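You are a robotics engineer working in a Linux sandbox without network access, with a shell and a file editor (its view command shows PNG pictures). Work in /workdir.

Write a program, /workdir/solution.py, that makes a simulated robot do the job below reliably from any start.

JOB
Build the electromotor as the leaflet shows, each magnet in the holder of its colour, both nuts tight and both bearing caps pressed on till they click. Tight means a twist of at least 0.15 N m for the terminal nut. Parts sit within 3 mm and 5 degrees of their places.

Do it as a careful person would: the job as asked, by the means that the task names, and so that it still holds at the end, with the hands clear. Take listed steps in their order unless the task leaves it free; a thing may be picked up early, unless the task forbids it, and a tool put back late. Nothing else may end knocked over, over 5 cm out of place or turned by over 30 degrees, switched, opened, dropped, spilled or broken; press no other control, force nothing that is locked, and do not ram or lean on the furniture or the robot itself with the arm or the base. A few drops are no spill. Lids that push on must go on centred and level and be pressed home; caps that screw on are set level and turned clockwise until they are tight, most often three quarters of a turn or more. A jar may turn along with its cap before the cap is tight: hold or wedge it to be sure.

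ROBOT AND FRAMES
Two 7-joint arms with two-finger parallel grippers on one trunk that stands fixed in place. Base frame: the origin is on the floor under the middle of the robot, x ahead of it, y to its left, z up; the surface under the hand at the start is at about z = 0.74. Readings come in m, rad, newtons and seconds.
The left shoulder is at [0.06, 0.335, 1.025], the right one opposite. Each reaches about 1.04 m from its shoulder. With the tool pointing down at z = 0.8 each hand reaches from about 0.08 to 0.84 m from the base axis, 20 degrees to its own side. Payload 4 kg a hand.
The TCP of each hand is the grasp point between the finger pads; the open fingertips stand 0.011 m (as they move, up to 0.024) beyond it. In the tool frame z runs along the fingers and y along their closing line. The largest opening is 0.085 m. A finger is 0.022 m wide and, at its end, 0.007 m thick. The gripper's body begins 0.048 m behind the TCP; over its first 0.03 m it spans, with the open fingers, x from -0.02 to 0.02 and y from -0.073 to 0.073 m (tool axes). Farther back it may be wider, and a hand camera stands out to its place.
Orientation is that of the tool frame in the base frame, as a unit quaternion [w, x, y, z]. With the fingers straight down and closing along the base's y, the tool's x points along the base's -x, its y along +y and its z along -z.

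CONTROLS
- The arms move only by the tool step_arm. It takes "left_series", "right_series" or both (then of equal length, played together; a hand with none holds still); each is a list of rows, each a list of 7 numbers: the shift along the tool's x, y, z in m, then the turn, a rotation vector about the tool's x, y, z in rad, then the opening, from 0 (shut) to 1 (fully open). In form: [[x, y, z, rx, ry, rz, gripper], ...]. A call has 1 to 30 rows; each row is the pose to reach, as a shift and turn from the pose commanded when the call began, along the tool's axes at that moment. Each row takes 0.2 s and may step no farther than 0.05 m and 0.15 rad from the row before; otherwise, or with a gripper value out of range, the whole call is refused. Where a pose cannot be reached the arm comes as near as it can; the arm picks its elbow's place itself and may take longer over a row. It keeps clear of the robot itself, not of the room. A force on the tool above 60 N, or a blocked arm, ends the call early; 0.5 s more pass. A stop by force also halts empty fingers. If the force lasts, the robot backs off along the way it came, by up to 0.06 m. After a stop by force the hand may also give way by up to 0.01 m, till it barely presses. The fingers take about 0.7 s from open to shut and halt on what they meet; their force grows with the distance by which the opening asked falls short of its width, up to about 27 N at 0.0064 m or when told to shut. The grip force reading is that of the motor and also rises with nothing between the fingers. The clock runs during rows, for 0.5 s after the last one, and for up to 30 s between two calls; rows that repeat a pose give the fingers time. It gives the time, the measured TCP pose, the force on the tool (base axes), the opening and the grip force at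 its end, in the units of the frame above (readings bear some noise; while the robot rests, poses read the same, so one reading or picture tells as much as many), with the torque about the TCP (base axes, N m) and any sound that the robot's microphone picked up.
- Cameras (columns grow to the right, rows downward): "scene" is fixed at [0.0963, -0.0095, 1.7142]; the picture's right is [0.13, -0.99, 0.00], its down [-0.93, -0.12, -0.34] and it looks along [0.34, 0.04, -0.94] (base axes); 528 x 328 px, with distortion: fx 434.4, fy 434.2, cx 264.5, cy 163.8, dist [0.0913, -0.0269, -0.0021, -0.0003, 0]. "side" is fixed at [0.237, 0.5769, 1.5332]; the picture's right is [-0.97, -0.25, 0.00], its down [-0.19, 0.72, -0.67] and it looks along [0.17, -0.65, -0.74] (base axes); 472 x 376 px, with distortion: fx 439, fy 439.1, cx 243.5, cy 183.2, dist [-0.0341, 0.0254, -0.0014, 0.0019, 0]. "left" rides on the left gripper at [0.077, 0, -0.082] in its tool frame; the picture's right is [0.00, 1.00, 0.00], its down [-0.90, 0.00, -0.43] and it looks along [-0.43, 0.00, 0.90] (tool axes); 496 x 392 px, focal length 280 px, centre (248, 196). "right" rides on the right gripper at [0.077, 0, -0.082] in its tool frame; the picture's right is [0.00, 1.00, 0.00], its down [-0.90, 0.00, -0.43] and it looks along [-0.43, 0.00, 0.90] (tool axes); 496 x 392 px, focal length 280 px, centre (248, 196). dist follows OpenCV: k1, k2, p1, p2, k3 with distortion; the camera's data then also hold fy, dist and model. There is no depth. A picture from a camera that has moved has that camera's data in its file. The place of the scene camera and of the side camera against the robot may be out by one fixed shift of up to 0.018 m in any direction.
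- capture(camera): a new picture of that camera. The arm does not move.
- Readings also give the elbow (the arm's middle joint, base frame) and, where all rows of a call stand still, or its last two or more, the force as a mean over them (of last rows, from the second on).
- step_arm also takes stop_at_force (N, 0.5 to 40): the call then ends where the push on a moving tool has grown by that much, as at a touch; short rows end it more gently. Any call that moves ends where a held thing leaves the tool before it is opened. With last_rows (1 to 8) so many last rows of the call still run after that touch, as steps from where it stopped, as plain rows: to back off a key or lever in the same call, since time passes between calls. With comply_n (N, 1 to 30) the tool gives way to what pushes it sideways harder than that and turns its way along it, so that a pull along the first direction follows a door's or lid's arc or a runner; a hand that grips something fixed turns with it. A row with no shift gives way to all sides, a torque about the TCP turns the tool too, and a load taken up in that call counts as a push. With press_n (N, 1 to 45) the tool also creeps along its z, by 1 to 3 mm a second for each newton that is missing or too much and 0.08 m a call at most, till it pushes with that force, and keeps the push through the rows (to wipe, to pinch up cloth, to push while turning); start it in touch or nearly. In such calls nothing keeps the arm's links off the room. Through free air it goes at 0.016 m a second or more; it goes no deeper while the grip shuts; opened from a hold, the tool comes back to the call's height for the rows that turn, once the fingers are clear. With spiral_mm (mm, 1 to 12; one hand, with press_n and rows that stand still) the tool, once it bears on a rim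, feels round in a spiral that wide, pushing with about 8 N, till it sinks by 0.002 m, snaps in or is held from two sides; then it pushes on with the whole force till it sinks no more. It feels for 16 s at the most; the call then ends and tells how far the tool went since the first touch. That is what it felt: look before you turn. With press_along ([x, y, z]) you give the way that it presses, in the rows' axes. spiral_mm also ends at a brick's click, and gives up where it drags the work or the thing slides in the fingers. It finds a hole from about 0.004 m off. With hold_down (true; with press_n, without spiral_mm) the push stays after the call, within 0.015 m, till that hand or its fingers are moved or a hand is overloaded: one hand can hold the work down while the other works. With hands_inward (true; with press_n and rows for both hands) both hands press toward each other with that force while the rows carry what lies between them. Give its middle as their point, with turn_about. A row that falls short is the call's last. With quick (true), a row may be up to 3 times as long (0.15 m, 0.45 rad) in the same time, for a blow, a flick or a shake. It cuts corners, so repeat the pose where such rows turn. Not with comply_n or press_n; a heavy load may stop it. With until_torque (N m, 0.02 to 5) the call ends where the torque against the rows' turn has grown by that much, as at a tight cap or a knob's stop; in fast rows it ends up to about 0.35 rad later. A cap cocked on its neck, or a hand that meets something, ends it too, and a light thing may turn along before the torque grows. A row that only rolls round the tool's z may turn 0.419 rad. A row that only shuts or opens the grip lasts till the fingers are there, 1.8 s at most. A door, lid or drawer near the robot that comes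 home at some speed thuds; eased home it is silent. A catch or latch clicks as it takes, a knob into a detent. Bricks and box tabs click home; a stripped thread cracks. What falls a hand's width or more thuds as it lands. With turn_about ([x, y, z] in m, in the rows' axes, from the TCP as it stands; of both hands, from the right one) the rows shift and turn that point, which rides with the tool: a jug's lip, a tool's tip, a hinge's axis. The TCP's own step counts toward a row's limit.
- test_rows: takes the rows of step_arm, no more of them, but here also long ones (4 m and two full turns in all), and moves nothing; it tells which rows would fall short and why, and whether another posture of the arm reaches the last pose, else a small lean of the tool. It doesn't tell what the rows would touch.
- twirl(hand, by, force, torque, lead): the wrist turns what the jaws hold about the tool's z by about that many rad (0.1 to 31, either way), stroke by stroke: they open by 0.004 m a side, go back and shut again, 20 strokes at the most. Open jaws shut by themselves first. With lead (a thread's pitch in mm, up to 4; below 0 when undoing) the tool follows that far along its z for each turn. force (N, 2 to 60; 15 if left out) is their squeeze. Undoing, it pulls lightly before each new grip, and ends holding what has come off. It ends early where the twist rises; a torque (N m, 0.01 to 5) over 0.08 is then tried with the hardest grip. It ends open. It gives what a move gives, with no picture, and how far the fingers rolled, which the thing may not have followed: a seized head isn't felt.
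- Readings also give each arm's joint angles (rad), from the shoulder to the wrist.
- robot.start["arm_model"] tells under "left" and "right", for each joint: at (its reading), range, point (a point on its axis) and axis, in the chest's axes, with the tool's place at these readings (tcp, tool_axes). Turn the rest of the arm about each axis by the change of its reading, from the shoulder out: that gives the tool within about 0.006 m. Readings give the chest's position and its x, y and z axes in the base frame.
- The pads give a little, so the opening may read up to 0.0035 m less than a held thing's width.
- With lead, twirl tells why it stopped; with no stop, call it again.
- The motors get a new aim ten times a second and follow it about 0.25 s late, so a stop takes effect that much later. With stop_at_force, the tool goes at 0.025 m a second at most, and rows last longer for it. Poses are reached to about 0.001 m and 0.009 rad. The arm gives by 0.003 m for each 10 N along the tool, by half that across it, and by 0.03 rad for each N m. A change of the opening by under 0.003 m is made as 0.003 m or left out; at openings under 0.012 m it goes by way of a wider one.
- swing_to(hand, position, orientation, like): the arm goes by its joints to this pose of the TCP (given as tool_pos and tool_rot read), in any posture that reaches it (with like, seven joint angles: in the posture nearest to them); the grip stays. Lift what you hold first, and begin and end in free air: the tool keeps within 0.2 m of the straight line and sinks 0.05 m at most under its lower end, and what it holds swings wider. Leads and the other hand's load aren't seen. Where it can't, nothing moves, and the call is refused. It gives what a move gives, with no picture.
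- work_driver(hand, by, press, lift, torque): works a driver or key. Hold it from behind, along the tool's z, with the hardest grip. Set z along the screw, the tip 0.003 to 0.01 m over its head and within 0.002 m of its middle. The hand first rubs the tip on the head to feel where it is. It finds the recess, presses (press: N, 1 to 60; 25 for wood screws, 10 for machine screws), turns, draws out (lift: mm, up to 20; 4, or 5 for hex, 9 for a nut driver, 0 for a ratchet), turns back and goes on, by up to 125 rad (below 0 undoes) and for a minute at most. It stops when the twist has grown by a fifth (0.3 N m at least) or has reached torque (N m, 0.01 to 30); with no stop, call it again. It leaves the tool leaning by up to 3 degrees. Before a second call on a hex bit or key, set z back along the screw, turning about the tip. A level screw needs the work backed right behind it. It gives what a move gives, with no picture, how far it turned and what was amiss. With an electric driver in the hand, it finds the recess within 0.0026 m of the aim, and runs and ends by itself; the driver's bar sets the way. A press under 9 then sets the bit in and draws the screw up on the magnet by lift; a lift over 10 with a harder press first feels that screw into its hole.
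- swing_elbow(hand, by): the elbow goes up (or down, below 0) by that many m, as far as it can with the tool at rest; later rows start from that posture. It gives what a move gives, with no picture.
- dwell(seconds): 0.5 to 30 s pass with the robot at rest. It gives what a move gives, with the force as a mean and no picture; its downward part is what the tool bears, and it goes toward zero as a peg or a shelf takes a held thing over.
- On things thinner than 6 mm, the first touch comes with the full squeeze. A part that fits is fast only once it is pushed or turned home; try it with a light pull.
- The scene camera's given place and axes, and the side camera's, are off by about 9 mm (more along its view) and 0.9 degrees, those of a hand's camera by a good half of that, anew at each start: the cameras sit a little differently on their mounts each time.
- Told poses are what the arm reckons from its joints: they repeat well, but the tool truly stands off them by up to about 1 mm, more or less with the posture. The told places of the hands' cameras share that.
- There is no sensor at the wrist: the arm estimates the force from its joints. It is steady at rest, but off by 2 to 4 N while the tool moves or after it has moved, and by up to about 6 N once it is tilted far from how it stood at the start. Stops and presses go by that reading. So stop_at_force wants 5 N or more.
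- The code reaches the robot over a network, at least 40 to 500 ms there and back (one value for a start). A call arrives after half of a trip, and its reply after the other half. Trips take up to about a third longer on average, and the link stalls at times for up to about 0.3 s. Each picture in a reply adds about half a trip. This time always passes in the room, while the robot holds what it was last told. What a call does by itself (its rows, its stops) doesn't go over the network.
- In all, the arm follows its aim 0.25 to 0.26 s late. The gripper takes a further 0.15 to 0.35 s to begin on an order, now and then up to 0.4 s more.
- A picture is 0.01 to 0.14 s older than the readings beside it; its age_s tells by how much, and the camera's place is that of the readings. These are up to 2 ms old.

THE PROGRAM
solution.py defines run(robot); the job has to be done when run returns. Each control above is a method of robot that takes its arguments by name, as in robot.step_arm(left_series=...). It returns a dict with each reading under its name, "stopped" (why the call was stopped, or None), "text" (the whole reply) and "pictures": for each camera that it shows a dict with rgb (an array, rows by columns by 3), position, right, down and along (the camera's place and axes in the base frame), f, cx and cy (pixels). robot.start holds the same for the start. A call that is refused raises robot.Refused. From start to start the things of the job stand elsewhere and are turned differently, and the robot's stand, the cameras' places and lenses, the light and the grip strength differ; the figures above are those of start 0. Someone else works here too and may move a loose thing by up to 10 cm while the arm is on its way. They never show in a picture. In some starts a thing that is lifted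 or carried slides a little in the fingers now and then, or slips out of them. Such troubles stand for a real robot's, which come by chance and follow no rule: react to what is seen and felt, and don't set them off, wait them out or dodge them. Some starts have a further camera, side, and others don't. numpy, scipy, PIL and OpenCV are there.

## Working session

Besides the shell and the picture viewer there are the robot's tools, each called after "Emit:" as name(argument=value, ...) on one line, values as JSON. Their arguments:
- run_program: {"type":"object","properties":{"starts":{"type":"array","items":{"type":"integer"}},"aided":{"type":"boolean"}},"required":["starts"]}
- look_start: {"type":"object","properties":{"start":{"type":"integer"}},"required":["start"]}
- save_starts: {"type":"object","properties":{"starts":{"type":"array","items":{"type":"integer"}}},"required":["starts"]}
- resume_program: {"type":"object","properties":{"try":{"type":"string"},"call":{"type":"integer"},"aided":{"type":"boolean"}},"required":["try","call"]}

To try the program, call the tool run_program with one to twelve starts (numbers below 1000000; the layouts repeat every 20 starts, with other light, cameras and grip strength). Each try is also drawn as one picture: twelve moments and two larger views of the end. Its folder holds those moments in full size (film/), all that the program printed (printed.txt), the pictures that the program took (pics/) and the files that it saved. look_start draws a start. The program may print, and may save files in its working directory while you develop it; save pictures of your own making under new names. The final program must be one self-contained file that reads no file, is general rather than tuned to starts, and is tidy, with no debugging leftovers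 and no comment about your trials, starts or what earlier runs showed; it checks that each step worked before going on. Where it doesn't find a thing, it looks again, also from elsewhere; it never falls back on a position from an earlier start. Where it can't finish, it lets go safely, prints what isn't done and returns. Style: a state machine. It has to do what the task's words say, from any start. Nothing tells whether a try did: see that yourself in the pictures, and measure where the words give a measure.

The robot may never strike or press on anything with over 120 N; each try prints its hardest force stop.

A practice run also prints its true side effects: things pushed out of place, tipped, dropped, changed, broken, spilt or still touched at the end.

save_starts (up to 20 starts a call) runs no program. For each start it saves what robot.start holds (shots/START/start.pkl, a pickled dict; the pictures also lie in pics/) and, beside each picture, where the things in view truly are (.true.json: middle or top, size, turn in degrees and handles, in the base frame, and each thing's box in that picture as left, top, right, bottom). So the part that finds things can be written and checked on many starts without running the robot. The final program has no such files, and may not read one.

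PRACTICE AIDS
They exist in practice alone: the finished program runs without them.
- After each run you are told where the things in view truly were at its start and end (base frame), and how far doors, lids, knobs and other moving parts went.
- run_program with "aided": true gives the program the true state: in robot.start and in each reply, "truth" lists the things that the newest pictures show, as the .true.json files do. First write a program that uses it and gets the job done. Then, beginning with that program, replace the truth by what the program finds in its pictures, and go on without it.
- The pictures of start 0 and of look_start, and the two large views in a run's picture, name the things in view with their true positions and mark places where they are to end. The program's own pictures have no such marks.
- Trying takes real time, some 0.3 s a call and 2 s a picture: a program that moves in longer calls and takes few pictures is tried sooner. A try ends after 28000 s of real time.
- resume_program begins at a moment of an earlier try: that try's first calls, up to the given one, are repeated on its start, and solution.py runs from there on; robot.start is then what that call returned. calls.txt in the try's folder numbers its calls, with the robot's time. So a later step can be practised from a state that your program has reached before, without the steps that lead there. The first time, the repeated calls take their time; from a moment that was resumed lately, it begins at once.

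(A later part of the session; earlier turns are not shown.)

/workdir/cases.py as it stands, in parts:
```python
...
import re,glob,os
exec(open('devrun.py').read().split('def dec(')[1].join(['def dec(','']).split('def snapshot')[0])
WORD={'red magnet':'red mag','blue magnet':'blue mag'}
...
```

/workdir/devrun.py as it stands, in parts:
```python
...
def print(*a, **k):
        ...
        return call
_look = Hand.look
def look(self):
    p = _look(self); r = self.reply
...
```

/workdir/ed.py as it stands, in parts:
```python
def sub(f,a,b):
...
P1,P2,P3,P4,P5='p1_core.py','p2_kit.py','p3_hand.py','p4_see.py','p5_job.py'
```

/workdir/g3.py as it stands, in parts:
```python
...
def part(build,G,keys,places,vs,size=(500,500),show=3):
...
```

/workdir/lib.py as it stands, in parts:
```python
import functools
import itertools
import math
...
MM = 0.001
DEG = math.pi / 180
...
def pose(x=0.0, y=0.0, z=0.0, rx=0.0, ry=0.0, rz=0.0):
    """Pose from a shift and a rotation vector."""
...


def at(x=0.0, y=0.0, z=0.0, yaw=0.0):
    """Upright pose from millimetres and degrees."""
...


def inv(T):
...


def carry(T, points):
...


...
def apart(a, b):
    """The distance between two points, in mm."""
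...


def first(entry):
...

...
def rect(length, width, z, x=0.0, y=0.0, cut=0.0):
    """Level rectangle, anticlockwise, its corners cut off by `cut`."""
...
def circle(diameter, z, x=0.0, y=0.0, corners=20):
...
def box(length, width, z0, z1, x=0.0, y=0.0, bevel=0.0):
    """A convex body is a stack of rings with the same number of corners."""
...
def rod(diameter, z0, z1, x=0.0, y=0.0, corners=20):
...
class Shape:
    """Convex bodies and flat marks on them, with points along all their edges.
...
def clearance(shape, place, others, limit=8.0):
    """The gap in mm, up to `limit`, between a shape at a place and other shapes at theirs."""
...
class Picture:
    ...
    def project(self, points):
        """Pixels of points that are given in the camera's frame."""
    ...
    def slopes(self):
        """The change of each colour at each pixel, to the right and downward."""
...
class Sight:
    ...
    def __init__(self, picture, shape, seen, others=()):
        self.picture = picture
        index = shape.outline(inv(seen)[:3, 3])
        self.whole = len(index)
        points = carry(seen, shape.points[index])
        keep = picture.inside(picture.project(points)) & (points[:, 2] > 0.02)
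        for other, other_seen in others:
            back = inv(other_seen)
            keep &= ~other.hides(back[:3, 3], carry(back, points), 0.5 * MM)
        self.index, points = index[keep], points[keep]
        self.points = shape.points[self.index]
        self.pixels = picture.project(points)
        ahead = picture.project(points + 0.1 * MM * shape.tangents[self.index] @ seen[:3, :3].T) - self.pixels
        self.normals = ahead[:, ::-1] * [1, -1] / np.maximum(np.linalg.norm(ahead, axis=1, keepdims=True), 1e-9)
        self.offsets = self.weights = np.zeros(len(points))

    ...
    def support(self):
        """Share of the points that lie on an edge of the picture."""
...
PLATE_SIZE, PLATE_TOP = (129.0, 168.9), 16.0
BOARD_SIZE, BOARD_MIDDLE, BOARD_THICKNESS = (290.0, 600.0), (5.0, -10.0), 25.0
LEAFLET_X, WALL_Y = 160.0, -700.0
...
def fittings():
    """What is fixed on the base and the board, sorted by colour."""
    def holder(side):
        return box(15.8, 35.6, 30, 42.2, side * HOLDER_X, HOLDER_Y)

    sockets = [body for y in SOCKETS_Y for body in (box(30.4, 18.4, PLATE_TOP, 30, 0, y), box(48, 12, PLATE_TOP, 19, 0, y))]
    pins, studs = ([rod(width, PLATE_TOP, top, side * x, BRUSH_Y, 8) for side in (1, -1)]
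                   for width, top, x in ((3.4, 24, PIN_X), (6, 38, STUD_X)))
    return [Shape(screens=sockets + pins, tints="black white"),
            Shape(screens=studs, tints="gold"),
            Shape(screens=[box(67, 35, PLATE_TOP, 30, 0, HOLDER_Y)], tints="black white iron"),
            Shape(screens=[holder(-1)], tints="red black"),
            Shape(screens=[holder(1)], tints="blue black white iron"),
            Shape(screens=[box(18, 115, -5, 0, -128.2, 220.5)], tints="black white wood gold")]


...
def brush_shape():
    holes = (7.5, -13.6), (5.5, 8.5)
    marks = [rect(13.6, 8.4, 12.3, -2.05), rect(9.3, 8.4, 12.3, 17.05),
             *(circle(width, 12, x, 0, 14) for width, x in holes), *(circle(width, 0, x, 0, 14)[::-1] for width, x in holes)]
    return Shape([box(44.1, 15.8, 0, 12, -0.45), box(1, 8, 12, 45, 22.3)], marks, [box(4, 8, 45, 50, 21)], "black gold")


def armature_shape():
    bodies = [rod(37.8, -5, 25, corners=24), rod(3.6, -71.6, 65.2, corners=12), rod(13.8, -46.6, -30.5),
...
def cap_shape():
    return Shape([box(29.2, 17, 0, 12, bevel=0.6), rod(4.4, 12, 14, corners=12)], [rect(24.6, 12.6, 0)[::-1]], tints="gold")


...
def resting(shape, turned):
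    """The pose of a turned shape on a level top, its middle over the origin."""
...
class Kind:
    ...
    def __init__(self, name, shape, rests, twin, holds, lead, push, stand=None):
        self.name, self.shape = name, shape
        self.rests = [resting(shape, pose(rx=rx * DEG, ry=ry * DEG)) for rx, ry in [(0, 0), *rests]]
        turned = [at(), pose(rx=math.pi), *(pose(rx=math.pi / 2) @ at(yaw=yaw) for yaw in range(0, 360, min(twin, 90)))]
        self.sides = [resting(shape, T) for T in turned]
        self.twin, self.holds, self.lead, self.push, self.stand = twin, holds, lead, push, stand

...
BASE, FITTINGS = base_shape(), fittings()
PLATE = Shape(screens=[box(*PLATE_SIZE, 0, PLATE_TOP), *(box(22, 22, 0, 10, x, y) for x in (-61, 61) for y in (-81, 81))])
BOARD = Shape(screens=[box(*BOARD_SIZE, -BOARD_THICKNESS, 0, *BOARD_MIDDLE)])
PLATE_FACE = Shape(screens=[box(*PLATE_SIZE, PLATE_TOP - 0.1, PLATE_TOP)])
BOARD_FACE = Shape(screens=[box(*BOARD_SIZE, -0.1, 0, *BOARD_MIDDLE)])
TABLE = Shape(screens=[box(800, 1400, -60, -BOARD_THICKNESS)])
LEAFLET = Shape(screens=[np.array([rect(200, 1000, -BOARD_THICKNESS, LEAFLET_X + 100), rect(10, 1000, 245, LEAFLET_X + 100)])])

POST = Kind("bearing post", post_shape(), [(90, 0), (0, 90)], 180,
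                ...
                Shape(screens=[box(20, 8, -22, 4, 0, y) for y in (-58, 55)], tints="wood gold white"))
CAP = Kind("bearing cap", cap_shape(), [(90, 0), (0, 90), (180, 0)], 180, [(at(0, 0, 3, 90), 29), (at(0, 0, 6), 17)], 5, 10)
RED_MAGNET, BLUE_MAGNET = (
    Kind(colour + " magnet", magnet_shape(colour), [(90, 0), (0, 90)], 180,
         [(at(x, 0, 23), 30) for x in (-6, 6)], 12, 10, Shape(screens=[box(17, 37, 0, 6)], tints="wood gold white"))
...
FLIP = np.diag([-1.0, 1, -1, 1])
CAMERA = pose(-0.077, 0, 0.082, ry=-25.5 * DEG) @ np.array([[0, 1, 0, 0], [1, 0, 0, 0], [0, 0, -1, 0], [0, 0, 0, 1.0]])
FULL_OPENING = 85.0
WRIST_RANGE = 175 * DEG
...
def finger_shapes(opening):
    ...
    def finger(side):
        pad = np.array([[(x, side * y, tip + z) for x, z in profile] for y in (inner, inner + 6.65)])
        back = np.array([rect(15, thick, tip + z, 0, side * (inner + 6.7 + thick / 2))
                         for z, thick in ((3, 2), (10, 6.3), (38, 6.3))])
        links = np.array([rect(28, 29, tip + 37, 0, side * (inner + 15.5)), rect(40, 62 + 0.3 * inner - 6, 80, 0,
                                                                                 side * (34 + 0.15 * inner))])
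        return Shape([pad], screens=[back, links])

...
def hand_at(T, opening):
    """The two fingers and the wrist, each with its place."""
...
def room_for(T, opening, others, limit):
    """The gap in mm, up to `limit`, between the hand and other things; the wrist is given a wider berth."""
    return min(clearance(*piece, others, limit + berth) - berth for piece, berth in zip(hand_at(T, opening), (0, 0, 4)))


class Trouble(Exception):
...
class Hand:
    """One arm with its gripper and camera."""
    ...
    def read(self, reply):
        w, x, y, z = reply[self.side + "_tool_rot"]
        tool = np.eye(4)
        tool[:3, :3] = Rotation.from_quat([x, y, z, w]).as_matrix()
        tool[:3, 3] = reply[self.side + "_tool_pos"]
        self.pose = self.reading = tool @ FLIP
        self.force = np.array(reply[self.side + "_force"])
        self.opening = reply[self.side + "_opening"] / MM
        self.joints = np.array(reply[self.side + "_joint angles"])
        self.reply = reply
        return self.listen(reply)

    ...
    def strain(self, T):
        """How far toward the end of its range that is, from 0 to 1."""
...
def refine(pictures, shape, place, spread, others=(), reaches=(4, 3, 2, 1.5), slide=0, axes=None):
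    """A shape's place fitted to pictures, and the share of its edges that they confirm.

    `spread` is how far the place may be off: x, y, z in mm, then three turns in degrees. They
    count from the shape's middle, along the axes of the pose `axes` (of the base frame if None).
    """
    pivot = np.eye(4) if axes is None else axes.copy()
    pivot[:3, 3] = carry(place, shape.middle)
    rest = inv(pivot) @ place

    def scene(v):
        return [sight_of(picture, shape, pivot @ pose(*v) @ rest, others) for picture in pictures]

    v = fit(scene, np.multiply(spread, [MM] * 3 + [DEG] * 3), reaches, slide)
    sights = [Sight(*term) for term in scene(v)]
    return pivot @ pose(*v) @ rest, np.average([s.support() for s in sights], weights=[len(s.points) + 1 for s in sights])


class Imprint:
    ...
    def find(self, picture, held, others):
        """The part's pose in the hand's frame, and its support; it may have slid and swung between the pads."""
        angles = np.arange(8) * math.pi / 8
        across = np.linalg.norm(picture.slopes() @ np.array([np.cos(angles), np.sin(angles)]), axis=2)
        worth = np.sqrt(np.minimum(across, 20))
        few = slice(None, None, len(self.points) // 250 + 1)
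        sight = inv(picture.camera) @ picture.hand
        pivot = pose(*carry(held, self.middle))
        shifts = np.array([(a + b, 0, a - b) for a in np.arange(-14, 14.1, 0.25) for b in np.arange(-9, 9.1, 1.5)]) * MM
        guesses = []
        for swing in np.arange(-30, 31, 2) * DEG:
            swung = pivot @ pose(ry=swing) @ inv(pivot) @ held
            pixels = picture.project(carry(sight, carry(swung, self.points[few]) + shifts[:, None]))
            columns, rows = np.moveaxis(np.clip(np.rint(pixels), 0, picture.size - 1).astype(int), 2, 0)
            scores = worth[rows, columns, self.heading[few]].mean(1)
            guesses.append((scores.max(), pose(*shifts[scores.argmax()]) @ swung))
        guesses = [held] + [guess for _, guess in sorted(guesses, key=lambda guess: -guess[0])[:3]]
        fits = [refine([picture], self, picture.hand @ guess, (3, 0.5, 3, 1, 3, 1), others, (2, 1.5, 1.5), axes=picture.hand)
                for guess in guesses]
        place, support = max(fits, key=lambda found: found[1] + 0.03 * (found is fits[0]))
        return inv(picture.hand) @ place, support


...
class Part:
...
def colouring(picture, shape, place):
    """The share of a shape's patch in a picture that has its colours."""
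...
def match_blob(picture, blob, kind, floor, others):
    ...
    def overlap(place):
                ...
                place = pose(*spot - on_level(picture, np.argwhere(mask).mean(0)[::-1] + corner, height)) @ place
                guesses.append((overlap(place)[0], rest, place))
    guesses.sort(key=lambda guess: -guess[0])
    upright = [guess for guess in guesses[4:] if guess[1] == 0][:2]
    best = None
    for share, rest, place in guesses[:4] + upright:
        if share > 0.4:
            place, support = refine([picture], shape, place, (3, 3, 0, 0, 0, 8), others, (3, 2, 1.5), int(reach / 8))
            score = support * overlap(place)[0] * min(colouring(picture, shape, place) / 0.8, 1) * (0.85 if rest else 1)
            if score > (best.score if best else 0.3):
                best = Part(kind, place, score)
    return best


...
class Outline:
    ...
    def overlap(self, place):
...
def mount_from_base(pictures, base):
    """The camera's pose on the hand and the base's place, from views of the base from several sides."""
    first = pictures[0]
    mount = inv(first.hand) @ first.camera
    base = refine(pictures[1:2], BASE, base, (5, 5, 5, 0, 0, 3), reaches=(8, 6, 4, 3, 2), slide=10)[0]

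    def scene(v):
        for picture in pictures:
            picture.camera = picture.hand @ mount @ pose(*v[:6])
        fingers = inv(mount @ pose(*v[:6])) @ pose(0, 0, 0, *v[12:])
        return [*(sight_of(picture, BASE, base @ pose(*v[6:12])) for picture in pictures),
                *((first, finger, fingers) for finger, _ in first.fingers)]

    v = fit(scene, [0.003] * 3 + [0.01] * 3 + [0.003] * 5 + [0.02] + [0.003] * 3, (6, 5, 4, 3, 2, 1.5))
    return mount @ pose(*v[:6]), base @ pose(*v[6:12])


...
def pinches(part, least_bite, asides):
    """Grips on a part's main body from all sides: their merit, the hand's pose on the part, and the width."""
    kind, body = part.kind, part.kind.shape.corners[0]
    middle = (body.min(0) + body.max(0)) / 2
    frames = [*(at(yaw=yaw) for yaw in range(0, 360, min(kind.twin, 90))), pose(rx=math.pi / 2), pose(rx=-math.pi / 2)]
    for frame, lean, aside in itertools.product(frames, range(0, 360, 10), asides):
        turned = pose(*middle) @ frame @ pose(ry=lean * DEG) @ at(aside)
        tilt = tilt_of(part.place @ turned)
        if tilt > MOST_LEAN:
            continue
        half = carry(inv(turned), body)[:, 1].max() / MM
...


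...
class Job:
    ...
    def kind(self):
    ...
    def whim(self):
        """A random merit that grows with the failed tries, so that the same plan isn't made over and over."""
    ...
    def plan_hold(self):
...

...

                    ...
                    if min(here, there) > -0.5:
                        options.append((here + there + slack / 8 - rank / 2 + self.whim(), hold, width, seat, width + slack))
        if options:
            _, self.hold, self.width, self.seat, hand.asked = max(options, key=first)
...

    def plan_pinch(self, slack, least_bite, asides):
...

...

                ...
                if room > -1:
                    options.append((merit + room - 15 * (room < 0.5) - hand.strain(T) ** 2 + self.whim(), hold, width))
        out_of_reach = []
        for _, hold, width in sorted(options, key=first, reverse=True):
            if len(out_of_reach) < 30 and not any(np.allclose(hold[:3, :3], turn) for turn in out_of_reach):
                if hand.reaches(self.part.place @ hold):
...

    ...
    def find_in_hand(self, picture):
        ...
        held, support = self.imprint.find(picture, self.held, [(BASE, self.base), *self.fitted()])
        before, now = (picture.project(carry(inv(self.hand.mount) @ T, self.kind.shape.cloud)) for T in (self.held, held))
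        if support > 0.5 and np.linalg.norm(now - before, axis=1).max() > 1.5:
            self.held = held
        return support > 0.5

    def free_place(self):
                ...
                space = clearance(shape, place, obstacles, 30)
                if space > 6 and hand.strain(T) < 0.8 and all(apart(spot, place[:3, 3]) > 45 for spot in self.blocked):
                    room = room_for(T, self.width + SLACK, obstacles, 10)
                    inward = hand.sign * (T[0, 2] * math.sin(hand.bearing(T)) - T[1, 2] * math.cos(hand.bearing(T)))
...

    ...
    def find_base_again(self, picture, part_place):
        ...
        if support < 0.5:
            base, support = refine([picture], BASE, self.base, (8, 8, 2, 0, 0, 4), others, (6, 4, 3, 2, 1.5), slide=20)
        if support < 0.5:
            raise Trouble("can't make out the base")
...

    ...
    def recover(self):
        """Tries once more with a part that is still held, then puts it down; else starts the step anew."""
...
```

```bash
cd /workdir && cp p5_job.py p5_job.v6.bak && cp lib.py lib.before_tidy.bak && python3 - <<'E'
from ed import *
T='p4_turn.py'
sub(P1,'import functools\n','''"""Builds the electromotor of the leaflet, part by part.

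The hand cameras find the base and the parts by fitting the kit's shapes to the edges in their
pictures. For each step of the leaflet, the state machine in Job runs through

    choose -> approach -> grasp -> align -> insert -> (screw -> tighten | click) -> release

A part that is missing, moved or has fallen over leads through search, examine, plan and set_down
instead, and any trouble leads to recover. Poses are in m and rad; sizes and gaps are in mm.
"""
import functools
''')
sub(P1,"        self.whole = len(index)\n","")
sub(P2,"""    sockets = [body for y in SOCKETS_Y for body in (box(30.4, 18.4, PLATE_TOP, 30, 0, y), box(48, 12, PLATE_TOP, 19, 0, y))]
""","""    sockets = [box(length, width, PLATE_TOP, top, 0, y)
               for y in SOCKETS_Y for length, width, top in ((30.4, 18.4, 30), (48, 12, 19))]
""")
sub(P2,"""             *(circle(width, 12, x, 0, 14) for width, x in holes), *(circle(width, 0, x, 0, 14)[::-1] for width, x in holes)]
    return Shape([box(44.1, 15.8, 0, 12, -0.45), box(1, 8, 12, 45, 22.3)], marks, [box(4, 8, 45, 50, 21)], "black gold")
""","""             *(circle(width, 12, x, 0, 14) for width, x in holes),
             *(circle(width, 0, x, 0, 14)[::-1] for width, x in holes)]
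    block, blade, tip = box(44.1, 15.8, 0, 12, -0.45), box(1, 8, 12, 45, 22.3), box(4, 8, 45, 50, 21)
    return Shape([block, blade], marks, [tip], "black gold")
""")
sub(P2,"""    return Shape([box(29.2, 17, 0, 12, bevel=0.6), rod(4.4, 12, 14, corners=12)], [rect(24.6, 12.6, 0)[::-1]], tints="gold")
""","""    bodies = box(29.2, 17, 0, 12, bevel=0.6), rod(4.4, 12, 14, corners=12)
    return Shape(bodies, [rect(24.6, 12.6, 0)[::-1]], tints="gold")
""")
sub(P2,"""        turned = [at(), pose(rx=math.pi), *(pose(rx=math.pi / 2) @ at(yaw=yaw) for yaw in range(0, 360, min(twin, 90)))]
        self.sides = [resting(shape, T) for T in turned]
""","""        lying = [pose(rx=math.pi / 2) @ at(yaw=yaw) for yaw in range(0, 360, min(twin, 90))]
        self.sides = [resting(shape, T) for T in (at(), pose(rx=math.pi), *lying)]
""")
sub(P2,"""PLATE = Shape(screens=[box(*PLATE_SIZE, 0, PLATE_TOP), *(box(22, 22, 0, 10, x, y) for x in (-61, 61) for y in (-81, 81))])
""","""PLATE = Shape(screens=[box(*PLATE_SIZE, 0, PLATE_TOP),
                       *(box(22, 22, 0, 10, x, y) for x in (-61, 61) for y in (-81, 81))])
""")
sub(P2,"""LEAFLET = Shape(screens=[np.array([rect(200, 1000, -BOARD_THICKNESS, LEAFLET_X + 100), rect(10, 1000, 245, LEAFLET_X + 100)])])
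""","""LEAFLET = Shape(screens=[[rect(200, 1000, -BOARD_THICKNESS, LEAFLET_X + 100), rect(10, 1000, 245, LEAFLET_X + 100)]])
""")
sub(P2,"""180, [(at(0, 0, 3, 90), 29), (at(0, 0, 6), 17)], 5, 10)
""","""180,
           [(at(0, 0, 3, 90), 29), (at(0, 0, 6), 17)], 5, 10)
""")
sub(P3,"""CAMERA = pose(-0.077, 0, 0.082, ry=-25.5 * DEG) @ np.array([[0, 1, 0, 0], [1, 0, 0, 0], [0, 0, -1, 0], [0, 0, 0, 1.0]])
""","""CAMERA = pose(-0.077, 0, 0.082, ry=-25.5 * DEG) @ at(yaw=90) @ pose(rx=math.pi)
""")
sub(P3,"""        links = np.array([rect(28, 29, tip + 37, 0, side * (inner + 15.5)), rect(40, 62 + 0.3 * inner - 6, 80, 0,
                                                                                 side * (34 + 0.15 * inner))])
""","""        links = np.array([rect(28, 29, tip + 37, 0, side * (inner + 15.5)),
                          rect(40, 56 + 0.3 * inner, 80, 0, side * (34 + 0.15 * inner))])
""")
sub(P3,"""    return min(clearance(*piece, others, limit + berth) - berth for piece, berth in zip(hand_at(T, opening), (0, 0, 4)))
""","""    return min(clearance(*piece, others, limit + berth) - berth
               for piece, berth in zip(hand_at(T, opening), (0, 0, 4)))
""")
sub(P3,"""        self.force = np.array(reply[self.side + "_force"])
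""","")
sub(P3,"        self.reply = reply\n","")
sub(P4,"""    return pivot @ pose(*v) @ rest, np.average([s.support() for s in sights], weights=[len(s.points) + 1 for s in sights])
""","""    support = np.average([s.support() for s in sights], weights=[len(s.points) + 1 for s in sights])
    return pivot @ pose(*v) @ rest, support
""")
sub(P4,"""        shifts = np.array([(a + b, 0, a - b) for a in np.arange(-14, 14.1, 0.25) for b in np.arange(-9, 9.1, 1.5)]) * MM
""","""        grid = itertools.product(np.arange(-14, 14.1, 0.25), np.arange(-9, 9.1, 1.5))
        shifts = np.array([(across + along, 0, across - along) for across, along in grid]) * MM
""")
sub(P4,"""        across = np.linalg.norm(picture.slopes() @ np.array([np.cos(angles), np.sin(angles)]), axis=2)
        worth = np.sqrt(np.minimum(across, 20))
""","""        change = np.linalg.norm(picture.slopes() @ np.array([np.cos(angles), np.sin(angles)]), axis=2)
        worth = np.sqrt(np.minimum(change, 20))
""")
sub(P4,"""        fits = [refine([picture], self, picture.hand @ guess, (3, 0.5, 3, 1, 3, 1), others, (2, 1.5, 1.5), axes=picture.hand)
                for guess in guesses]
""","""        fits = [refine([picture], self, picture.hand @ guess, (3, 0.5, 3, 1, 3, 1), others, (2, 1.5, 1.5),
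                       axes=picture.hand) for guess in guesses]
""")
sub(P4,"""            score = support * overlap(place)[0] * min(colouring(picture, shape, place) / 0.8, 1) * (0.85 if rest else 1)
""","""            coloured = min(colouring(picture, shape, place) / 0.8, 1)
            score = support * overlap(place)[0] * coloured * (0.85 if rest else 1)
""")
sub(P4,"""    first = pictures[0]
    mount = inv(first.hand) @ first.camera
""","""    mount = inv(pictures[0].hand) @ pictures[0].camera
""")
sub(P4,"*((first, finger, fingers) for finger, _ in first.fingers)]","*((pictures[0], finger, fingers) for finger, _ in pictures[0].fingers)]")
sub(T,"""    frames = [*(at(yaw=yaw) for yaw in range(0, 360, min(kind.twin, 90))), pose(rx=math.pi / 2), pose(rx=-math.pi / 2)]
""","""    frames = [at(yaw=yaw) for yaw in range(0, 360, min(kind.twin, 90))]
    frames += [pose(rx=math.pi / 2), pose(rx=-math.pi / 2)]
""")
sub(P5,"""                        options.append((here + there + slack / 8 - rank / 2 + self.whim(), hold, width, seat, width + slack))
""","""                        merit = here + there + slack / 8 - rank / 2 + self.whim()
                        options.append((merit, hold, width, seat, width + slack))
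""")
sub(P5,"""                    options.append((merit + room - 15 * (room < 0.5) - hand.strain(T) ** 2 + self.whim(), hold, width))
""","""                    merit += room - 15 * (room < 0.5) - hand.strain(T) ** 2 + self.whim()
                    options.append((merit, hold, width))
""")
sub(P5,"len(out_of_reach) < 30","len(out_of_reach) < 40")
sub(P5,"""        before, now = (picture.project(carry(inv(self.hand.mount) @ T, self.kind.shape.cloud)) for T in (self.held, held))
""","""        before, now = (picture.project(carry(inv(self.hand.mount) @ T, self.kind.shape.cloud))
                       for T in (self.held, held))
""")
sub(P5,"""                if space > 6 and hand.strain(T) < 0.8 and all(apart(spot, place[:3, 3]) > 45 for spot in self.blocked):
""","""                untried = all(apart(spot, place[:3, 3]) > 45 for spot in self.blocked)
                if untried and space > 6 and hand.strain(T) < 0.8:
""")
sub(P5,"""            base, support = refine([picture], BASE, self.base, (8, 8, 2, 0, 0, 4), others, (6, 4, 3, 2, 1.5), slide=20)
""","""            base, support = refine([picture], BASE, self.base, (8, 8, 2, 0, 0, 4), others, (6, 4, 3, 2, 1.5), 20)
""")
sub('devrun.py',"_look = Hand.look\n","""_read = Hand.read
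def read(self, reply):
    self.reply = reply; self.force = np.array(reply[self.side + '_force']); return _read(self, reply)
Hand.read = read
_look = Hand.look
""")
E
sh build.sh devrun.py x4.py; awk 'length>118 {print FILENAME":"FNR": "length": "$0}' lib.py; python3 -c "
from lib import *
print(np.abs(CAMERA - pose(-0.077, 0, 0.082, ry=-25.5 * DEG) @ np.array([[0, 1, 0, 0], [1, 0, 0, 0], [0, 0, -1, 0], [0, 0, 0, 1.0]])).max(), LEAFLET.cloud.shape)"; python3 t11.py 032 2>&1 | tail -5
```

```text
1.1102230246251565e-16 (254, 3)
start35 11 ing post t0 [-73. 235.  24.] d7 0.46
start35 47 d magnet t0 [ 72. 236.  20.] d5 0.36
start37 11 ing post t0 [-74. 235.  24.] d6 0.48
76 3 31.49768900871277
bearing post 8 [0.82 0.82 0.83]; brush holder 10 [0.69 0.7  0.76]; terminal nut 16 [0.76 0.89 0.92]; armature 4 [0.41 0.46 0.59]; bearing cap 18 [0.86 0.89 0.92]; red magnet 7 [0.32 0.53 0.69]; blue magnet 10 [0.35 0.54 0.69]; 
```

Emit:
run_program(starts=[55,77,71,92,84,76], aided=true)

```text
start 55: the program ran to its end; ended at 807 s after 390 calls; force stops 0; side effects: none; picture: runs/033_start55/film.png
truly, at the start (base frame, m): bearing post middle [0.34, 0.37, 0.789], turned -90.0 degrees; bearing post middle [0.34, 0.305, 0.789], turned -90.0 degrees; wound armature middle [0.51, -0.073, 0.787], turned 0.0 degrees; red magnet block middle [0.49, 0.375, 0.785], turned -90.0 degrees; blue magnet block middle [0.49, 0.3, 0.785], turned -90.0 degrees; brush holder middle [0.394, -0.015, 0.79], turned -90.0 degrees; brush holder middle [0.394, -0.07, 0.79], turned -90.0 degrees; bearing cap middle [0.41, 0.37, 0.772], turned -90.0 degrees; bearing cap middle [0.41, 0.305, 0.772], turned -90.0 degrees; terminal nut middle [0.33, -0.13, 0.772],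 turned -90.0 degrees; terminal nut middle [0.395, -0.13, 0.772], turned -90.0 degrees; motor base middle [0.42, 0.135, 0.786], turned -90.0 degrees; electromotor board middle [0.425, 0.125, 0.765], turned -90.0 degrees; electromotor leaflet middle [0.743, 0.06, 0.873], turned -106.0 degrees
truly, at the end (base frame, m): bearing post middle [0.42, 0.076, 0.805], turned -90.0 degrees; bearing post middle [0.42, 0.19, 0.805], turned -89.0 degrees; wound armature middle [0.51, -0.073, 0.787], turned 0.0 degrees; red magnet block middle [0.49, 0.375, 0.785], turned -90.0 degrees; blue magnet block middle [0.49, 0.3, 0.785], turned -90.0 degrees; brush holder middle [0.39, 0.096, 0.806], turned -88.0 degrees; brush holder middle [0.411, -0.053, 0.773], turned 66.0 degrees; bearing cap middle [0.41, 0.37, 0.772], turned -90.0 degrees; bearing cap middle [0.41, 0.305, 0.772], turned -90.0 degrees; terminal nut middle [0.33, -0.13, 0.772], turned -90.0 degrees; terminal nut middle [0.395, -0.13, 0.772], turned -90.0 degrees; motor base middle [0.42, 0.134, 0.786], turned -90.0 degrees; electromotor board middle [0.425, 0.125, 0.765], turned -90.0 degrees; electromotor leaflet middle [0.743, 0.06, 0.873], turned -106.0 degrees
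not done: brush holder
not done: terminal nut
not done: terminal nut
not done: armature
not done: bearing cap
not done: bearing cap
not done: red magnet
not done: blue magnet
robot time 806.5 real 574 calls 390
elbows [ 0.23 -0.68]

start 77: the program ran to its end; ended at 678 s after 313 calls; force stops 0; side effects: none; picture: runs/033_start77/film.png
truly, at the start (base frame, m): bearing post middle [0.39, 0.37, 0.789], turned -90.0 degrees; bearing post middle [0.39, 0.305, 0.789], turned -90.0 degrees; wound armature middle [0.56, -0.073, 0.787], turned 0.0 degrees; red magnet block middle [0.54, 0.375, 0.785], turned -90.0 degrees; blue magnet block middle [0.54, 0.3, 0.785], turned -90.0 degrees; brush holder middle [0.444, -0.015, 0.79], turned -90.0 degrees; brush holder middle [0.444, -0.07, 0.79], turned -90.0 degrees; bearing cap middle [0.46, 0.37, 0.772], turned -90.0 degrees; bearing cap middle [0.46, 0.305, 0.772], turned -90.0 degrees; terminal nut middle [0.38, -0.13, 0.772], turned -90.0 degrees; terminal nut middle [0.445, -0.13, 0.772], turned -90.0 degrees; motor base middle [0.47, 0.135, 0.786], turned -90.0 degrees; electromotor board middle [0.475, 0.125, 0.765], turned -90.0 degrees; electromotor leaflet middle [0.79, 0.217, 0.873], turned -106.0 degrees
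truly, at the end (base frame, m): bearing post middle [0.47, 0.19, 0.805], turned 90.0 degrees; bearing post middle [0.47, 0.077, 0.805], turned -90.0 degrees; wound armature middle [0.56, -0.073, 0.787], turned 0.0 degrees; red magnet block middle [0.54, 0.375, 0.785], turned -90.0 degrees; blue magnet block middle [0.54, 0.3, 0.785], turned -90.0 degrees; brush holder middle [0.444, -0.015, 0.79], turned -90.0 degrees; brush holder middle [0.444, -0.07, 0.79], turned -90.0 degrees; bearing cap middle [0.46, 0.37, 0.772], turned -90.0 degrees; bearing cap middle [0.46, 0.305, 0.772], turned -90.0 degrees; terminal nut middle [0.38, -0.13, 0.772], turned -90.0 degrees; terminal nut middle [0.445, -0.13, 0.772], turned -90.0 degrees; motor base middle [0.47, 0.135, 0.786], turned -90.0 degrees; electromotor board middle [0.475, 0.125, 0.765], turned -90.0 degrees; electromotor leaflet middle [0.79, 0.217, 0.873], turned -106.0 degrees
not done: brush holder
not done: brush holder
not done: terminal nut
not done: terminal nut
not done: armature
not done: bearing cap
not done: bearing cap
not done: red magnet
not done: blue magnet
robot time 678.4 real 460 calls 313
elbows [ 0.21 -0.45]

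start 71: the program ran to its end; ended at 1736 s after 721 calls; force stops 0; side effects: none; picture: runs/033_start71/film.png
truly, at the start (base frame, m): bearing post middle [0.34, 0.32, 0.789], turned -90.0 degrees; bearing post middle [0.34, 0.255, 0.789], turned -90.0 degrees; wound armature middle [0.51, -0.123, 0.787], turned 0.0 degrees; red magnet block middle [0.49, 0.325, 0.785], turned -90.0 degrees; blue magnet block middle [0.49, 0.25, 0.785], turned -90.0 degrees; brush holder middle [0.394, -0.065, 0.79], turned -90.0 degrees; brush holder middle [0.394, -0.12, 0.79], turned -90.0 degrees; bearing cap middle [0.41, 0.32, 0.772], turned -90.0 degrees; bearing cap middle [0.41, 0.255, 0.772], turned -90.0 degrees; terminal nut middle [0.33, -0.18, 0.772], turned -90.0 degrees; terminal nut middle [0.395, -0.18, 0.772], turned -90.0 degrees; motor base middle [0.42, 0.085, 0.786], turned -90.0 degrees; electromotor board middle [0.425, 0.075, 0.765], turned -90.0 degrees; electromotor leaflet middle [0.72, 0.045, 0.873], turned -94.0 degrees
truly, at the end (base frame, m): bearing post middle [0.295, 0.3, 0.771], turned -146.0 degrees; bearing post middle [0.427, 0.302, 0.789], turned 0.0 degrees; wound armature middle [0.374, 0.304, 0.793], turned -85.0 degrees; red magnet block middle [0.394, 0.095, 0.815], turned 90.0 degrees; blue magnet block middle [0.446, 0.095, 0.815], turned -90.0 degrees; brush holder middle [0.39, 0.047, 0.806], turned -88.0 degrees; brush holder middle [0.451, 0.047, 0.806], turned 89.0 degrees; bearing cap middle [0.426, 0.302, 0.816], turned 0.0 degrees; bearing cap middle [0.268, 0.301, 0.771], turned -137.0 degrees; terminal nut middle [0.464, 0.047, 0.8], turned -161.0 degrees; terminal nut middle [0.376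, 0.047, 0.8], turned -139.0 degrees; motor base middle [0.42, 0.085, 0.786], turned -90.0 degrees; electromotor board middle [0.425, 0.075, 0.765], turned -90.0 degrees; electromotor leaflet middle [0.72, 0.045, 0.873], turned -94.0 degrees
can't confirm that the bearing post still sits in its place
can't confirm that the armature still sits in its place
can't confirm that the bearing cap still sits in its place
can't confirm that the bearing cap still sits in its place
robot time 1735.7 real 1109 calls 721
elbows [ 0.39 -0.56]

start 92: the program ran to its end; ended at 1241 s after 576 calls; force stops 0; side effects: none; picture: runs/033_start92/film.png
truly, at the start (base frame, m): bearing post middle [0.34, 0.32, 0.789], turned -90.0 degrees; bearing post middle [0.34, 0.255, 0.789], turned -90.0 degrees; wound armature middle [0.51, -0.123, 0.787], turned 0.0 degrees; red magnet block middle [0.49, 0.325, 0.785], turned -90.0 degrees; blue magnet block middle [0.49, 0.25, 0.785], turned -90.0 degrees; brush holder middle [0.394, -0.065, 0.79], turned -90.0 degrees; brush holder middle [0.394, -0.12, 0.79], turned -90.0 degrees; bearing cap middle [0.41, 0.32, 0.772], turned -90.0 degrees; bearing cap middle [0.41, 0.255, 0.772], turned -90.0 degrees; terminal nut middle [0.33, -0.18, 0.772], turned -90.0 degrees; terminal nut middle [0.395, -0.18, 0.772], turned -90.0 degrees; motor base middle [0.42, 0.085, 0.786], turned -90.0 degrees; electromotor board middle [0.425, 0.075, 0.765], turned -90.0 degrees; electromotor leaflet middle [0.727, 0.039, 0.873], turned -89.0 degrees
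truly, at the end (base frame, m): bearing post middle [0.421, 0.14, 0.805], turned -90.0 degrees; bearing post middle [0.42, 0.027, 0.805], turned -90.0 degrees; wound armature middle [0.421, 0.087, 0.819], turned 0.0 degrees; red magnet block middle [0.394, 0.095, 0.815], turned -90.0 degrees; blue magnet block middle [0.446, 0.094, 0.815], turned -90.0 degrees; brush holder middle [0.39, 0.047, 0.806], turned -91.0 degrees; brush holder middle [0.451, 0.047, 0.806], turned 90.0 degrees; bearing cap middle [0.42, 0.027, 0.832], turned -91.0 degrees; bearing cap middle [0.421, 0.14, 0.832], turned 90.0 degrees; terminal nut middle [0.464, 0.046, 0.8], turned -169.0 degrees; terminal nut middle [0.376, 0.047, 0.8], turned -82.0 degrees; motor base middle [0.42, 0.085, 0.786], turned -90.0 degrees; electromotor board middle [0.425, 0.075, 0.765], turned -90.0 degrees; electromotor leaflet middle [0.727, 0.039, 0.873], turned -89.0 degrees
robot time 1240.6 real 825 calls 576
elbows [ 0.62 -0.47]

start 84: the program ran to its end; ended at 1066 s after 429 calls; force stops 0; side effects: none; picture: runs/033_start84/film.png
truly, at the start (base frame, m): bearing post middle [0.44, 0.32, 0.789], turned -90.0 degrees; bearing post middle [0.44, 0.255, 0.789], turned -90.0 degrees; wound armature middle [0.61, -0.123, 0.787], turned 0.0 degrees; red magnet block middle [0.59, 0.325, 0.785], turned -90.0 degrees; blue magnet block middle [0.59, 0.25, 0.785], turned -90.0 degrees; brush holder middle [0.494, -0.065, 0.79], turned -90.0 degrees; brush holder middle [0.494, -0.12, 0.79], turned -90.0 degrees; bearing cap middle [0.51, 0.32, 0.772], turned -90.0 degrees; bearing cap middle [0.51, 0.255, 0.772], turned -90.0 degrees; terminal nut middle [0.43, -0.18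, 0.772], turned -90.0 degrees; terminal nut middle [0.495, -0.18, 0.772], turned -90.0 degrees; motor base middle [0.52, 0.085, 0.786], turned -90.0 degrees; electromotor board middle [0.525, 0.075, 0.765], turned -90.0 degrees; electromotor leaflet middle [0.812, 0.033, 0.873], turned -87.0 degrees
truly, at the end (base frame, m): bearing post middle [0.521, 0.14, 0.805], turned -91.0 degrees; bearing post middle [0.52, 0.027, 0.805], turned -90.0 degrees; wound armature middle [0.521, 0.087, 0.819], turned -1.0 degrees; red magnet block middle [0.494, 0.095, 0.815], turned -91.0 degrees; blue magnet block middle [0.546, 0.095, 0.815], turned -91.0 degrees; brush holder middle [0.49, 0.047, 0.806], turned -90.0 degrees; brush holder middle [0.551, 0.046, 0.806], turned 90.0 degrees; bearing cap middle [0.521, 0.14, 0.832], turned -91.0 degrees; bearing cap middle [0.52, 0.027, 0.832], turned -90.0 degrees; terminal nut middle [0.564, 0.047, 0.8], turned -177.0 degrees; terminal nut middle [0.476, 0.047, 0.8], turned -117.0 degrees; motor base middle [0.52, 0.085, 0.786], turned -90.0 degrees; electromotor board middle [0.525, 0.075, 0.765], turned -90.0 degrees; electromotor leaflet middle [0.812, 0.033, 0.873], turned -87.0 degrees
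robot time 1066.2 real 667 calls 429
elbows [ 0.34 -0.39]

start 76: the program ran to its end; ended at 1158 s after 526 calls; force stops 0; side effects: none; picture: runs/033_start76/film.png
truly, at the start (base frame, m): bearing post middle [0.34, 0.27, 0.789], turned -90.0 degrees; bearing post middle [0.34, 0.205, 0.789], turned -90.0 degrees; wound armature middle [0.51, -0.173, 0.787], turned 0.0 degrees; red magnet block middle [0.49, 0.275, 0.785], turned -90.0 degrees; blue magnet block middle [0.49, 0.2, 0.785], turned -90.0 degrees; brush holder middle [0.394, -0.115, 0.79], turned -90.0 degrees; brush holder middle [0.394, -0.17, 0.79], turned -90.0 degrees; bearing cap middle [0.41, 0.27, 0.772], turned -90.0 degrees; bearing cap middle [0.41, 0.205, 0.772], turned -90.0 degrees; terminal nut middle [0.33, -0.23, 0.772], turned -90.0 degrees; terminal nut middle [0.395, -0.23, 0.772], turned -90.0 degrees; motor base middle [0.42, 0.035, 0.786], turned -90.0 degrees; electromotor board middle [0.425, 0.025, 0.765], turned -90.0 degrees; electromotor leaflet middle [0.748, 0.043, 0.873], turned -108.0 degrees
truly, at the end (base frame, m): bearing post middle [0.42, 0.089, 0.805], turned -90.0 degrees; bearing post middle [0.42, -0.023, 0.805], turned -90.0 degrees; wound armature middle [0.421, 0.037, 0.819], turned 0.0 degrees; red magnet block middle [0.394, 0.044, 0.815], turned -90.0 degrees; blue magnet block middle [0.446, 0.044, 0.815], turned 90.0 degrees; brush holder middle [0.39, -0.004, 0.806], turned -90.0 degrees; brush holder middle [0.45, -0.003, 0.806], turned 90.0 degrees; bearing cap middle [0.42, 0.089, 0.832], turned -90.0 degrees; bearing cap middle [0.42, -0.023, 0.832], turned -90.0 degrees; terminal nut middle [0.464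, -0.003, 0.8], turned 91.0 degrees; terminal nut middle [0.376, -0.003, 0.8], turned -134.0 degrees; motor base middle [0.42, 0.035, 0.786], turned -90.0 degrees; electromotor board middle [0.425, 0.025, 0.765], turned -90.0 degrees; electromotor leaflet middle [0.748, 0.043, 0.873], turned -108.0 degrees
robot time 1157.5 real 764 calls 526
elbows [ 0.41 -0.39]
```

```bash
cd /workdir && cat lg.sh; sh lg.sh 033_start77 "DROP" 70 190
```

```text
# sh lg.sh run from-regex lines
awk -v p="$2" '$0~p{f=1} f' runs/$1/log.txt | sed 's/the force on the tool changed by as much as was asked.*/touch/; s/the commanded pose.*//' | cut -c1-${4:-190} | head -${3:-50}
DROP bearing post transit 0.71 [-24. 107. 100.]
trouble: injected drop
recover call 54 t=94.0 bearing post left [-23.5 107.4 148.    6.4  -4.4 179.3] open 0.0 wrist -7
choose call 55 t=95.1 bearing post left [-23.5 107.4 148.    6.4  -4.4 179.3] open 0.0 wrist -7
search call 55 t=95.1 bearing post left [-23.5 107.4 148.    6.4  -4.4 179.3] open 0.0 wrist -7
   [57 shot 20]
     truth [([-76, 106, 7], 90), ([0, -58, 41], 0)]
     seen g post t90 [-77, 106, 6] -84 s0.80; ng cap t0 [-10, 235, 7] 1 s0.94; ng cap t0 [-10, 170, 7] 1 s0.82; magnet t0 [70, 165, 20] 0 s0.83; magnet t0 [70, 240, 20] 1 s0.66
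choose call 57 t=96.4 bearing post left [ -20.1  107.3  200.8    0.    -0.2 -179.6] open 70.3 wrist -7
examine call 57 t=96.4 bearing post left [ -20.1  107.3  200.8    0.    -0.2 -179.6] open 70.3 wrist -7
   [59 shot 21]
     truth [([-76, 106, 7], 90), ([0, -58, 41], 0)]
   [62 shot 22]
     truth [([-76, 106, 7], 90), ([0, -58, 41], 0)]
   [64 shot 23]
     truth [([-76, 106, 7], 90), ([0, -58, 41], 0)]
     seen ng cap t0 [-9, 170, 7] 180 s0.98; g post t90 [-76, 106, 6] -85 s0.68
     solved [-76. 106.   6.] from [-76. 106.   6.] tilt 90 s0.89
plan call 64 t=114.2 bearing post left [-76.7 105.5 104.6   0.4   0.1 163.6] open 85.1 wrist 5
   [65 test] left hand would fall short: row 3, 4 (row 3: joint 4 at its end (1 is at the shoulder); short by 0.0 m and 0.2
   [66 test] left hand would fall short: row 3, 4 (row 3: joint 4 at its end (1 is at the shoulder); short by 0.001 m and 0
   [67 test] left hand would fall short: row 3, 4 (row 3: joint 4 at its end (1 is at the shoulder); short by 0.001 m and 0
   [68 test] left hand would fall short: row 3, 4 (row 3: joint 4 at its end (1 is at the shoulder); short by 0.001 m and 0
   [69 test] left hand would fall short: row 3, 4 (row 3: joint 4 at its end (1 is at the shoulder); short by 0.0 m and 0.1
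   [70 test] left hand would fall short: row 3, 4 (row 3: joint 4 at its end (1 is at the shoulder); short by 0.0 m and 0.0
   [71 test] every row is in reach
     pinch 9.0 width 24.0 tilt 20 cam -0.34 side 0.00 put up 0 tilt 20 5.1s
grasp call 71 t=114.2 bearing post left [-76.7 105.5 104.6   0.4   0.1 163.6] open 85.1 wrist 5
   [75 shot 24]
     truth [([-76, 106, 7], 90), ([0, -58, 41], 0)]
     refine grasp part moved [ 0.05  0.03 -0.05  0.    0.11 -0.  ] 0.91
     refine grasp part moved [ 0.19 -0.02 -0.09  0.18  0.1  -0.2 ] 0.98
   [77 shot 25]
     truth [([-76, 105, 7], 90), ([0, -58, 41], 0)]
     refine grasp part moved [ 0.04  0.   -0.04 -0.   -0.6   0.  ] 0.98
set_down call 77 t=133.2 bearing post left [ -90.2  104.1   33.5   30.5    1.4 -171.4] open 24.1 wrist -1
   [80 shot 26]
     in hand [-0.1   0.04  0.06] [ 0.33 -0.21  0.09] 0.88
   [81 test] every row is in reach
   [85 shot 27]
     in hand [-0.03  0.05 -0.07] [ 0.48 -0.26  0.13] 0.72
choose call 87 t=152.2 bearing post left [-69.2 235.6  32.5  16.6  15.6 -89.4] open 32.5 wrist -53
examine call 87 t=152.2 bearing post left [-69.2 235.6  32.5  16.6  15.6 -89.4] open 32.5 wrist -53
   [91 shot 28]
     truth [([-69, 250, 6], 90), ([0, -58, 41], 0)]
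   [94 shot 29]
     truth [([-69, 250, 6], 90), ([0, -58, 41], 0)]
   [96 shot 30]
     truth [([-69, 250, 6], 90), ([0, -58, 41], 0)]
     seen g post t90 [-69, 250, 6] -0 s0.83; ng cap t0 [-9, 171, 7] -180 s0.89; ng cap t0 [-9, 235, 7] 0 s0.85
     solved [-69. 250.   6.] from [-69. 250.   6.] tilt 90 s0.95
plan call 96 t=169.3 bearing post left [ -70.2  250.1  104.8    0.3   -0.2 -172.1] open 85.1 wrist 26
   [97 test] every row is in reach
     pinch 9.0 width 24.0 tilt 40 cam -0.64 side 0.00 put up 1 tilt 50 5.9s
grasp call 97 t=169.3 bearing post left [ -70.2  250.1  104.8    0.3   -0.2 -172.1] open 85.1 wrist 26
   [101 shot 31]
     truth [([-69, 250, 6], 90), ([0, -58, 41], 0)]
     refine grasp part moved [-0.07  0.06 -0.04  0.    0.03  0.  ] 0.97
     refine grasp part moved [-0.11  0.19 -0.01 -0.3   0.09 -0.16] 0.99
   [103 shot 32]
     truth [([-69, 250, 6], 90), ([0, -58, 41], 0)]
     refine grasp part moved [ 0.05  0.   -0.15  0.    0.09  0.  ] 0.98
set_down call 103 t=190.4 bearing post left [-69.2 239.   26.   31.5  31.  -86.2] open 24.1 wrist -72
   [106 shot 33]
     in hand [0.05 0.02 0.03] [-0.14 -0.7  -0.09] 0.92
   [107 test] left hand would fall short: row 3, 4 (row 3: joint 6, 7 at its end (1 is at the shoulder); short by 0.001 m an
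   [108 test] left hand would fall short: row 4 (row 4: joint 2, 7 at its end (1 is at the shoulder); short by 0.057 m and 0
   [109 test] left hand would fall short: row 3, 4 (row 3: joint 6, 7 at its end (1 is at the shoulder); short by 0.001 m an
   [110 test] left hand would fall short: row 4 (row 4: joint 2, 7 at its end (1 is at the shoulder); short by 0.078 m and 0
   [111 test] left hand would fall short: row 3, 4 (row 3: joint 6, 7 at its end (1 is at the shoulder); short by 0.001 m an
```

```bash
cd /workdir && for r in 77 55; do echo == $r; grep -v "truth\|shot\|refine\|in hand" runs/033_start$r/log.txt | awk '/DROP/{f=1} f' | sed 's/ hand would fall short//; s/ at its end (1 is at the shoulder)//; s/the force on the tool changed by as much as was asked.*/touch/' | grep "test\]\|trouble\|DROP\|pinch\|set_down\|leant\|swing" | cut -c1-120 | awk '/test\]/{n++; if ($0~/every/) ok++; else last=$0; next} {if(n) print "    tests",n,"ok",ok,last; n=0; ok=0; last=""; print}' | head -70; done
```

```text
== 77
DROP bearing post transit 0.71 [-24. 107. 100.]
trouble: injected drop
    tests 7 ok 1    [70 test] left: row 3, 4 (row 3: joint 4; short by 0.0 m and 0.0
     pinch 9.0 width 24.0 tilt 20 cam -0.34 side 0.00 put up 0 tilt 20 5.1s
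set_down call 77 t=133.2 bearing post left [ -90.2  104.1   33.5   30.5    1.4 -171.4] open 24.1 wrist -1
    tests 2 ok 2 
     pinch 9.0 width 24.0 tilt 40 cam -0.64 side 0.00 put up 1 tilt 50 5.9s
set_down call 103 t=190.4 bearing post left [-69.2 239.   26.   31.5  31.  -86.2] open 24.1 wrist -72
    tests 8 ok 1    [113 test] left: row 3, 4 (row 3: joint 6, 7; short by 0.001 m an
trouble: the fingers did not get hold of the brush holder
trouble: the fingers did not get hold of the brush holder
trouble: the fingers did not get hold of the brush holder
trouble: the fingers did not get hold of the brush holder
trouble: the fingers did not get hold of the brush holder
trouble: the fingers did not get hold of the brush holder
trouble: the fingers did not get hold of the brush holder
trouble: the fingers did not get hold of the brush holder
trouble: the fingers did not get hold of the brush holder
trouble: the fingers did not get hold of the brush holder
trouble: the fingers did not get hold of the brush holder
trouble: the fingers did not get hold of the brush holder
trouble: the fingers did not get hold of the brush holder
== 55
DROP bearing post seat 0.81 [ -0. -58.  69.]
trouble: injected drop
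trouble: the left hand met something on its way
trouble: the left hand met something on its way
    tests 1 ok 1 
     pinch 9.0 width 24.0 tilt 12 cam -0.21 side 0.01 put up 0 tilt 10 15.1s
set_down call 92 t=180.1 bearing post right [   0.5 -103.3   37.7    9.6    8.6  -90.1] open 23.9 wrist 54
    tests 2 ok 2 
     pinch 9.0 width 24.0 tilt 40 cam 0.64 side 0.00 put up 1 tilt 50 10.4s
set_down call 118 t=236.2 bearing post right [  31.9 -258.4   26.7   41.2  -24.3  113.6] open 23.9 wrist -24
    tests 3 ok 2    [122 test] right: row 3, 4 (row 3: joint 4; short by 0.0 m and 0.
     pinch 9.0 width 24.0 tilt 0 cam 0.00 side 0.00 put up 0 tilt 0 8.6s
set_down call 144 t=295.2 bearing post right [ -65.8 -129.3   25.9    0.6    0.4 -175.5] open 23.9 wrist -71
    tests 2 ok 2 
     pinch 9.0 width 24.0 tilt 40 cam 0.64 side -0.00 put up 1 tilt 50 11.8s
set_down call 167 t=350.2 bearing post right [  11.9 -225.8   30.9  -20.8  -36.1  -57.5] open 23.9 wrist 16
    tests 1 ok 1 
DROP bearing post seat 0.17 [-1. 56. 95.]
trouble: injected drop
    tests 1 ok 1 
     pinch 9.0 width 24.0 tilt 30 cam -0.50 side 0.02 put up 1 tilt 50 11.0s
set_down call 216 t=459.8 bearing post left [ 69.1 111.9  28.2  26.9  21.4 -98.5] open 23.9 wrist -100
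    tests 8 ok 1    [226 test] left: row 3, 4 (row 3: joint 6, 7; short by 0.001 m an
DROP brush holder transit 0.6 [-28. -83. 101.]
trouble: injected drop
DROP brush holder transit 0.74 [ 15. -77. 102.]
trouble: injected drop
    tests 1 ok 1 
     pinch 9.0 width 12.0 tilt 10 cam -0.17 side -0.00 put up 0 tilt 10 8.5s
set_down call 331 t=690.1 brush holder right [  -1.1 -117.3   27.3   13.2    3.7 -147.6] open 12.1 wrist -53
    tests 2 ok 2 
     pinch 9.0 width 45.3 tilt 50 cam -0.77 side 0.00 put up 1 tilt 40 12.5s
set_down call 356 t=751.5 brush holder right [  -4.6 -188.7   22.9   52.    29.7 -111.1] open 45.3 wrist 18
   [366 step_arm t=775.2] the right upper arm leant on something, up to 55 N | hardest press of base, trunk or arm so fa
trouble: the right arm was stopped: stopped in row 1 (right hand): the arm was blocked; the commanded pose is now the me
   [368 step_arm t=778.2] the right upper arm leant on something, up to 16 N | hardest press of base, trunk or arm so fa
trouble: the right arm was stopped: stopped in row 1 (right hand): the arm was blocked; the commanded pose is now the me
   [370 step_arm t=780.7] the right upper arm leant on something, up to 50 N | hardest press of base, trunk or arm so fa
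trouble: the right arm was stopped: stopped in row 4 (right hand): the arm was blocked; the commanded pose is now the me
   [372 step_arm t=782.9] the right upper arm leant on something, up to 9 N | hardest press of base, trunk or arm so far
   [373 step_arm t=785.5] the right upper arm leant on something, up to 8 N | hardest press of base, trunk or arm so far
trouble: the right arm can't reach its goal
trouble: the right arm can't reach its goal
trouble: the right arm can't reach its goal
trouble: the right arm can't reach its goal
trouble: the right arm can't reach its goal
trouble: the right arm can't reach its goal
trouble: the right arm can't reach its goal
```

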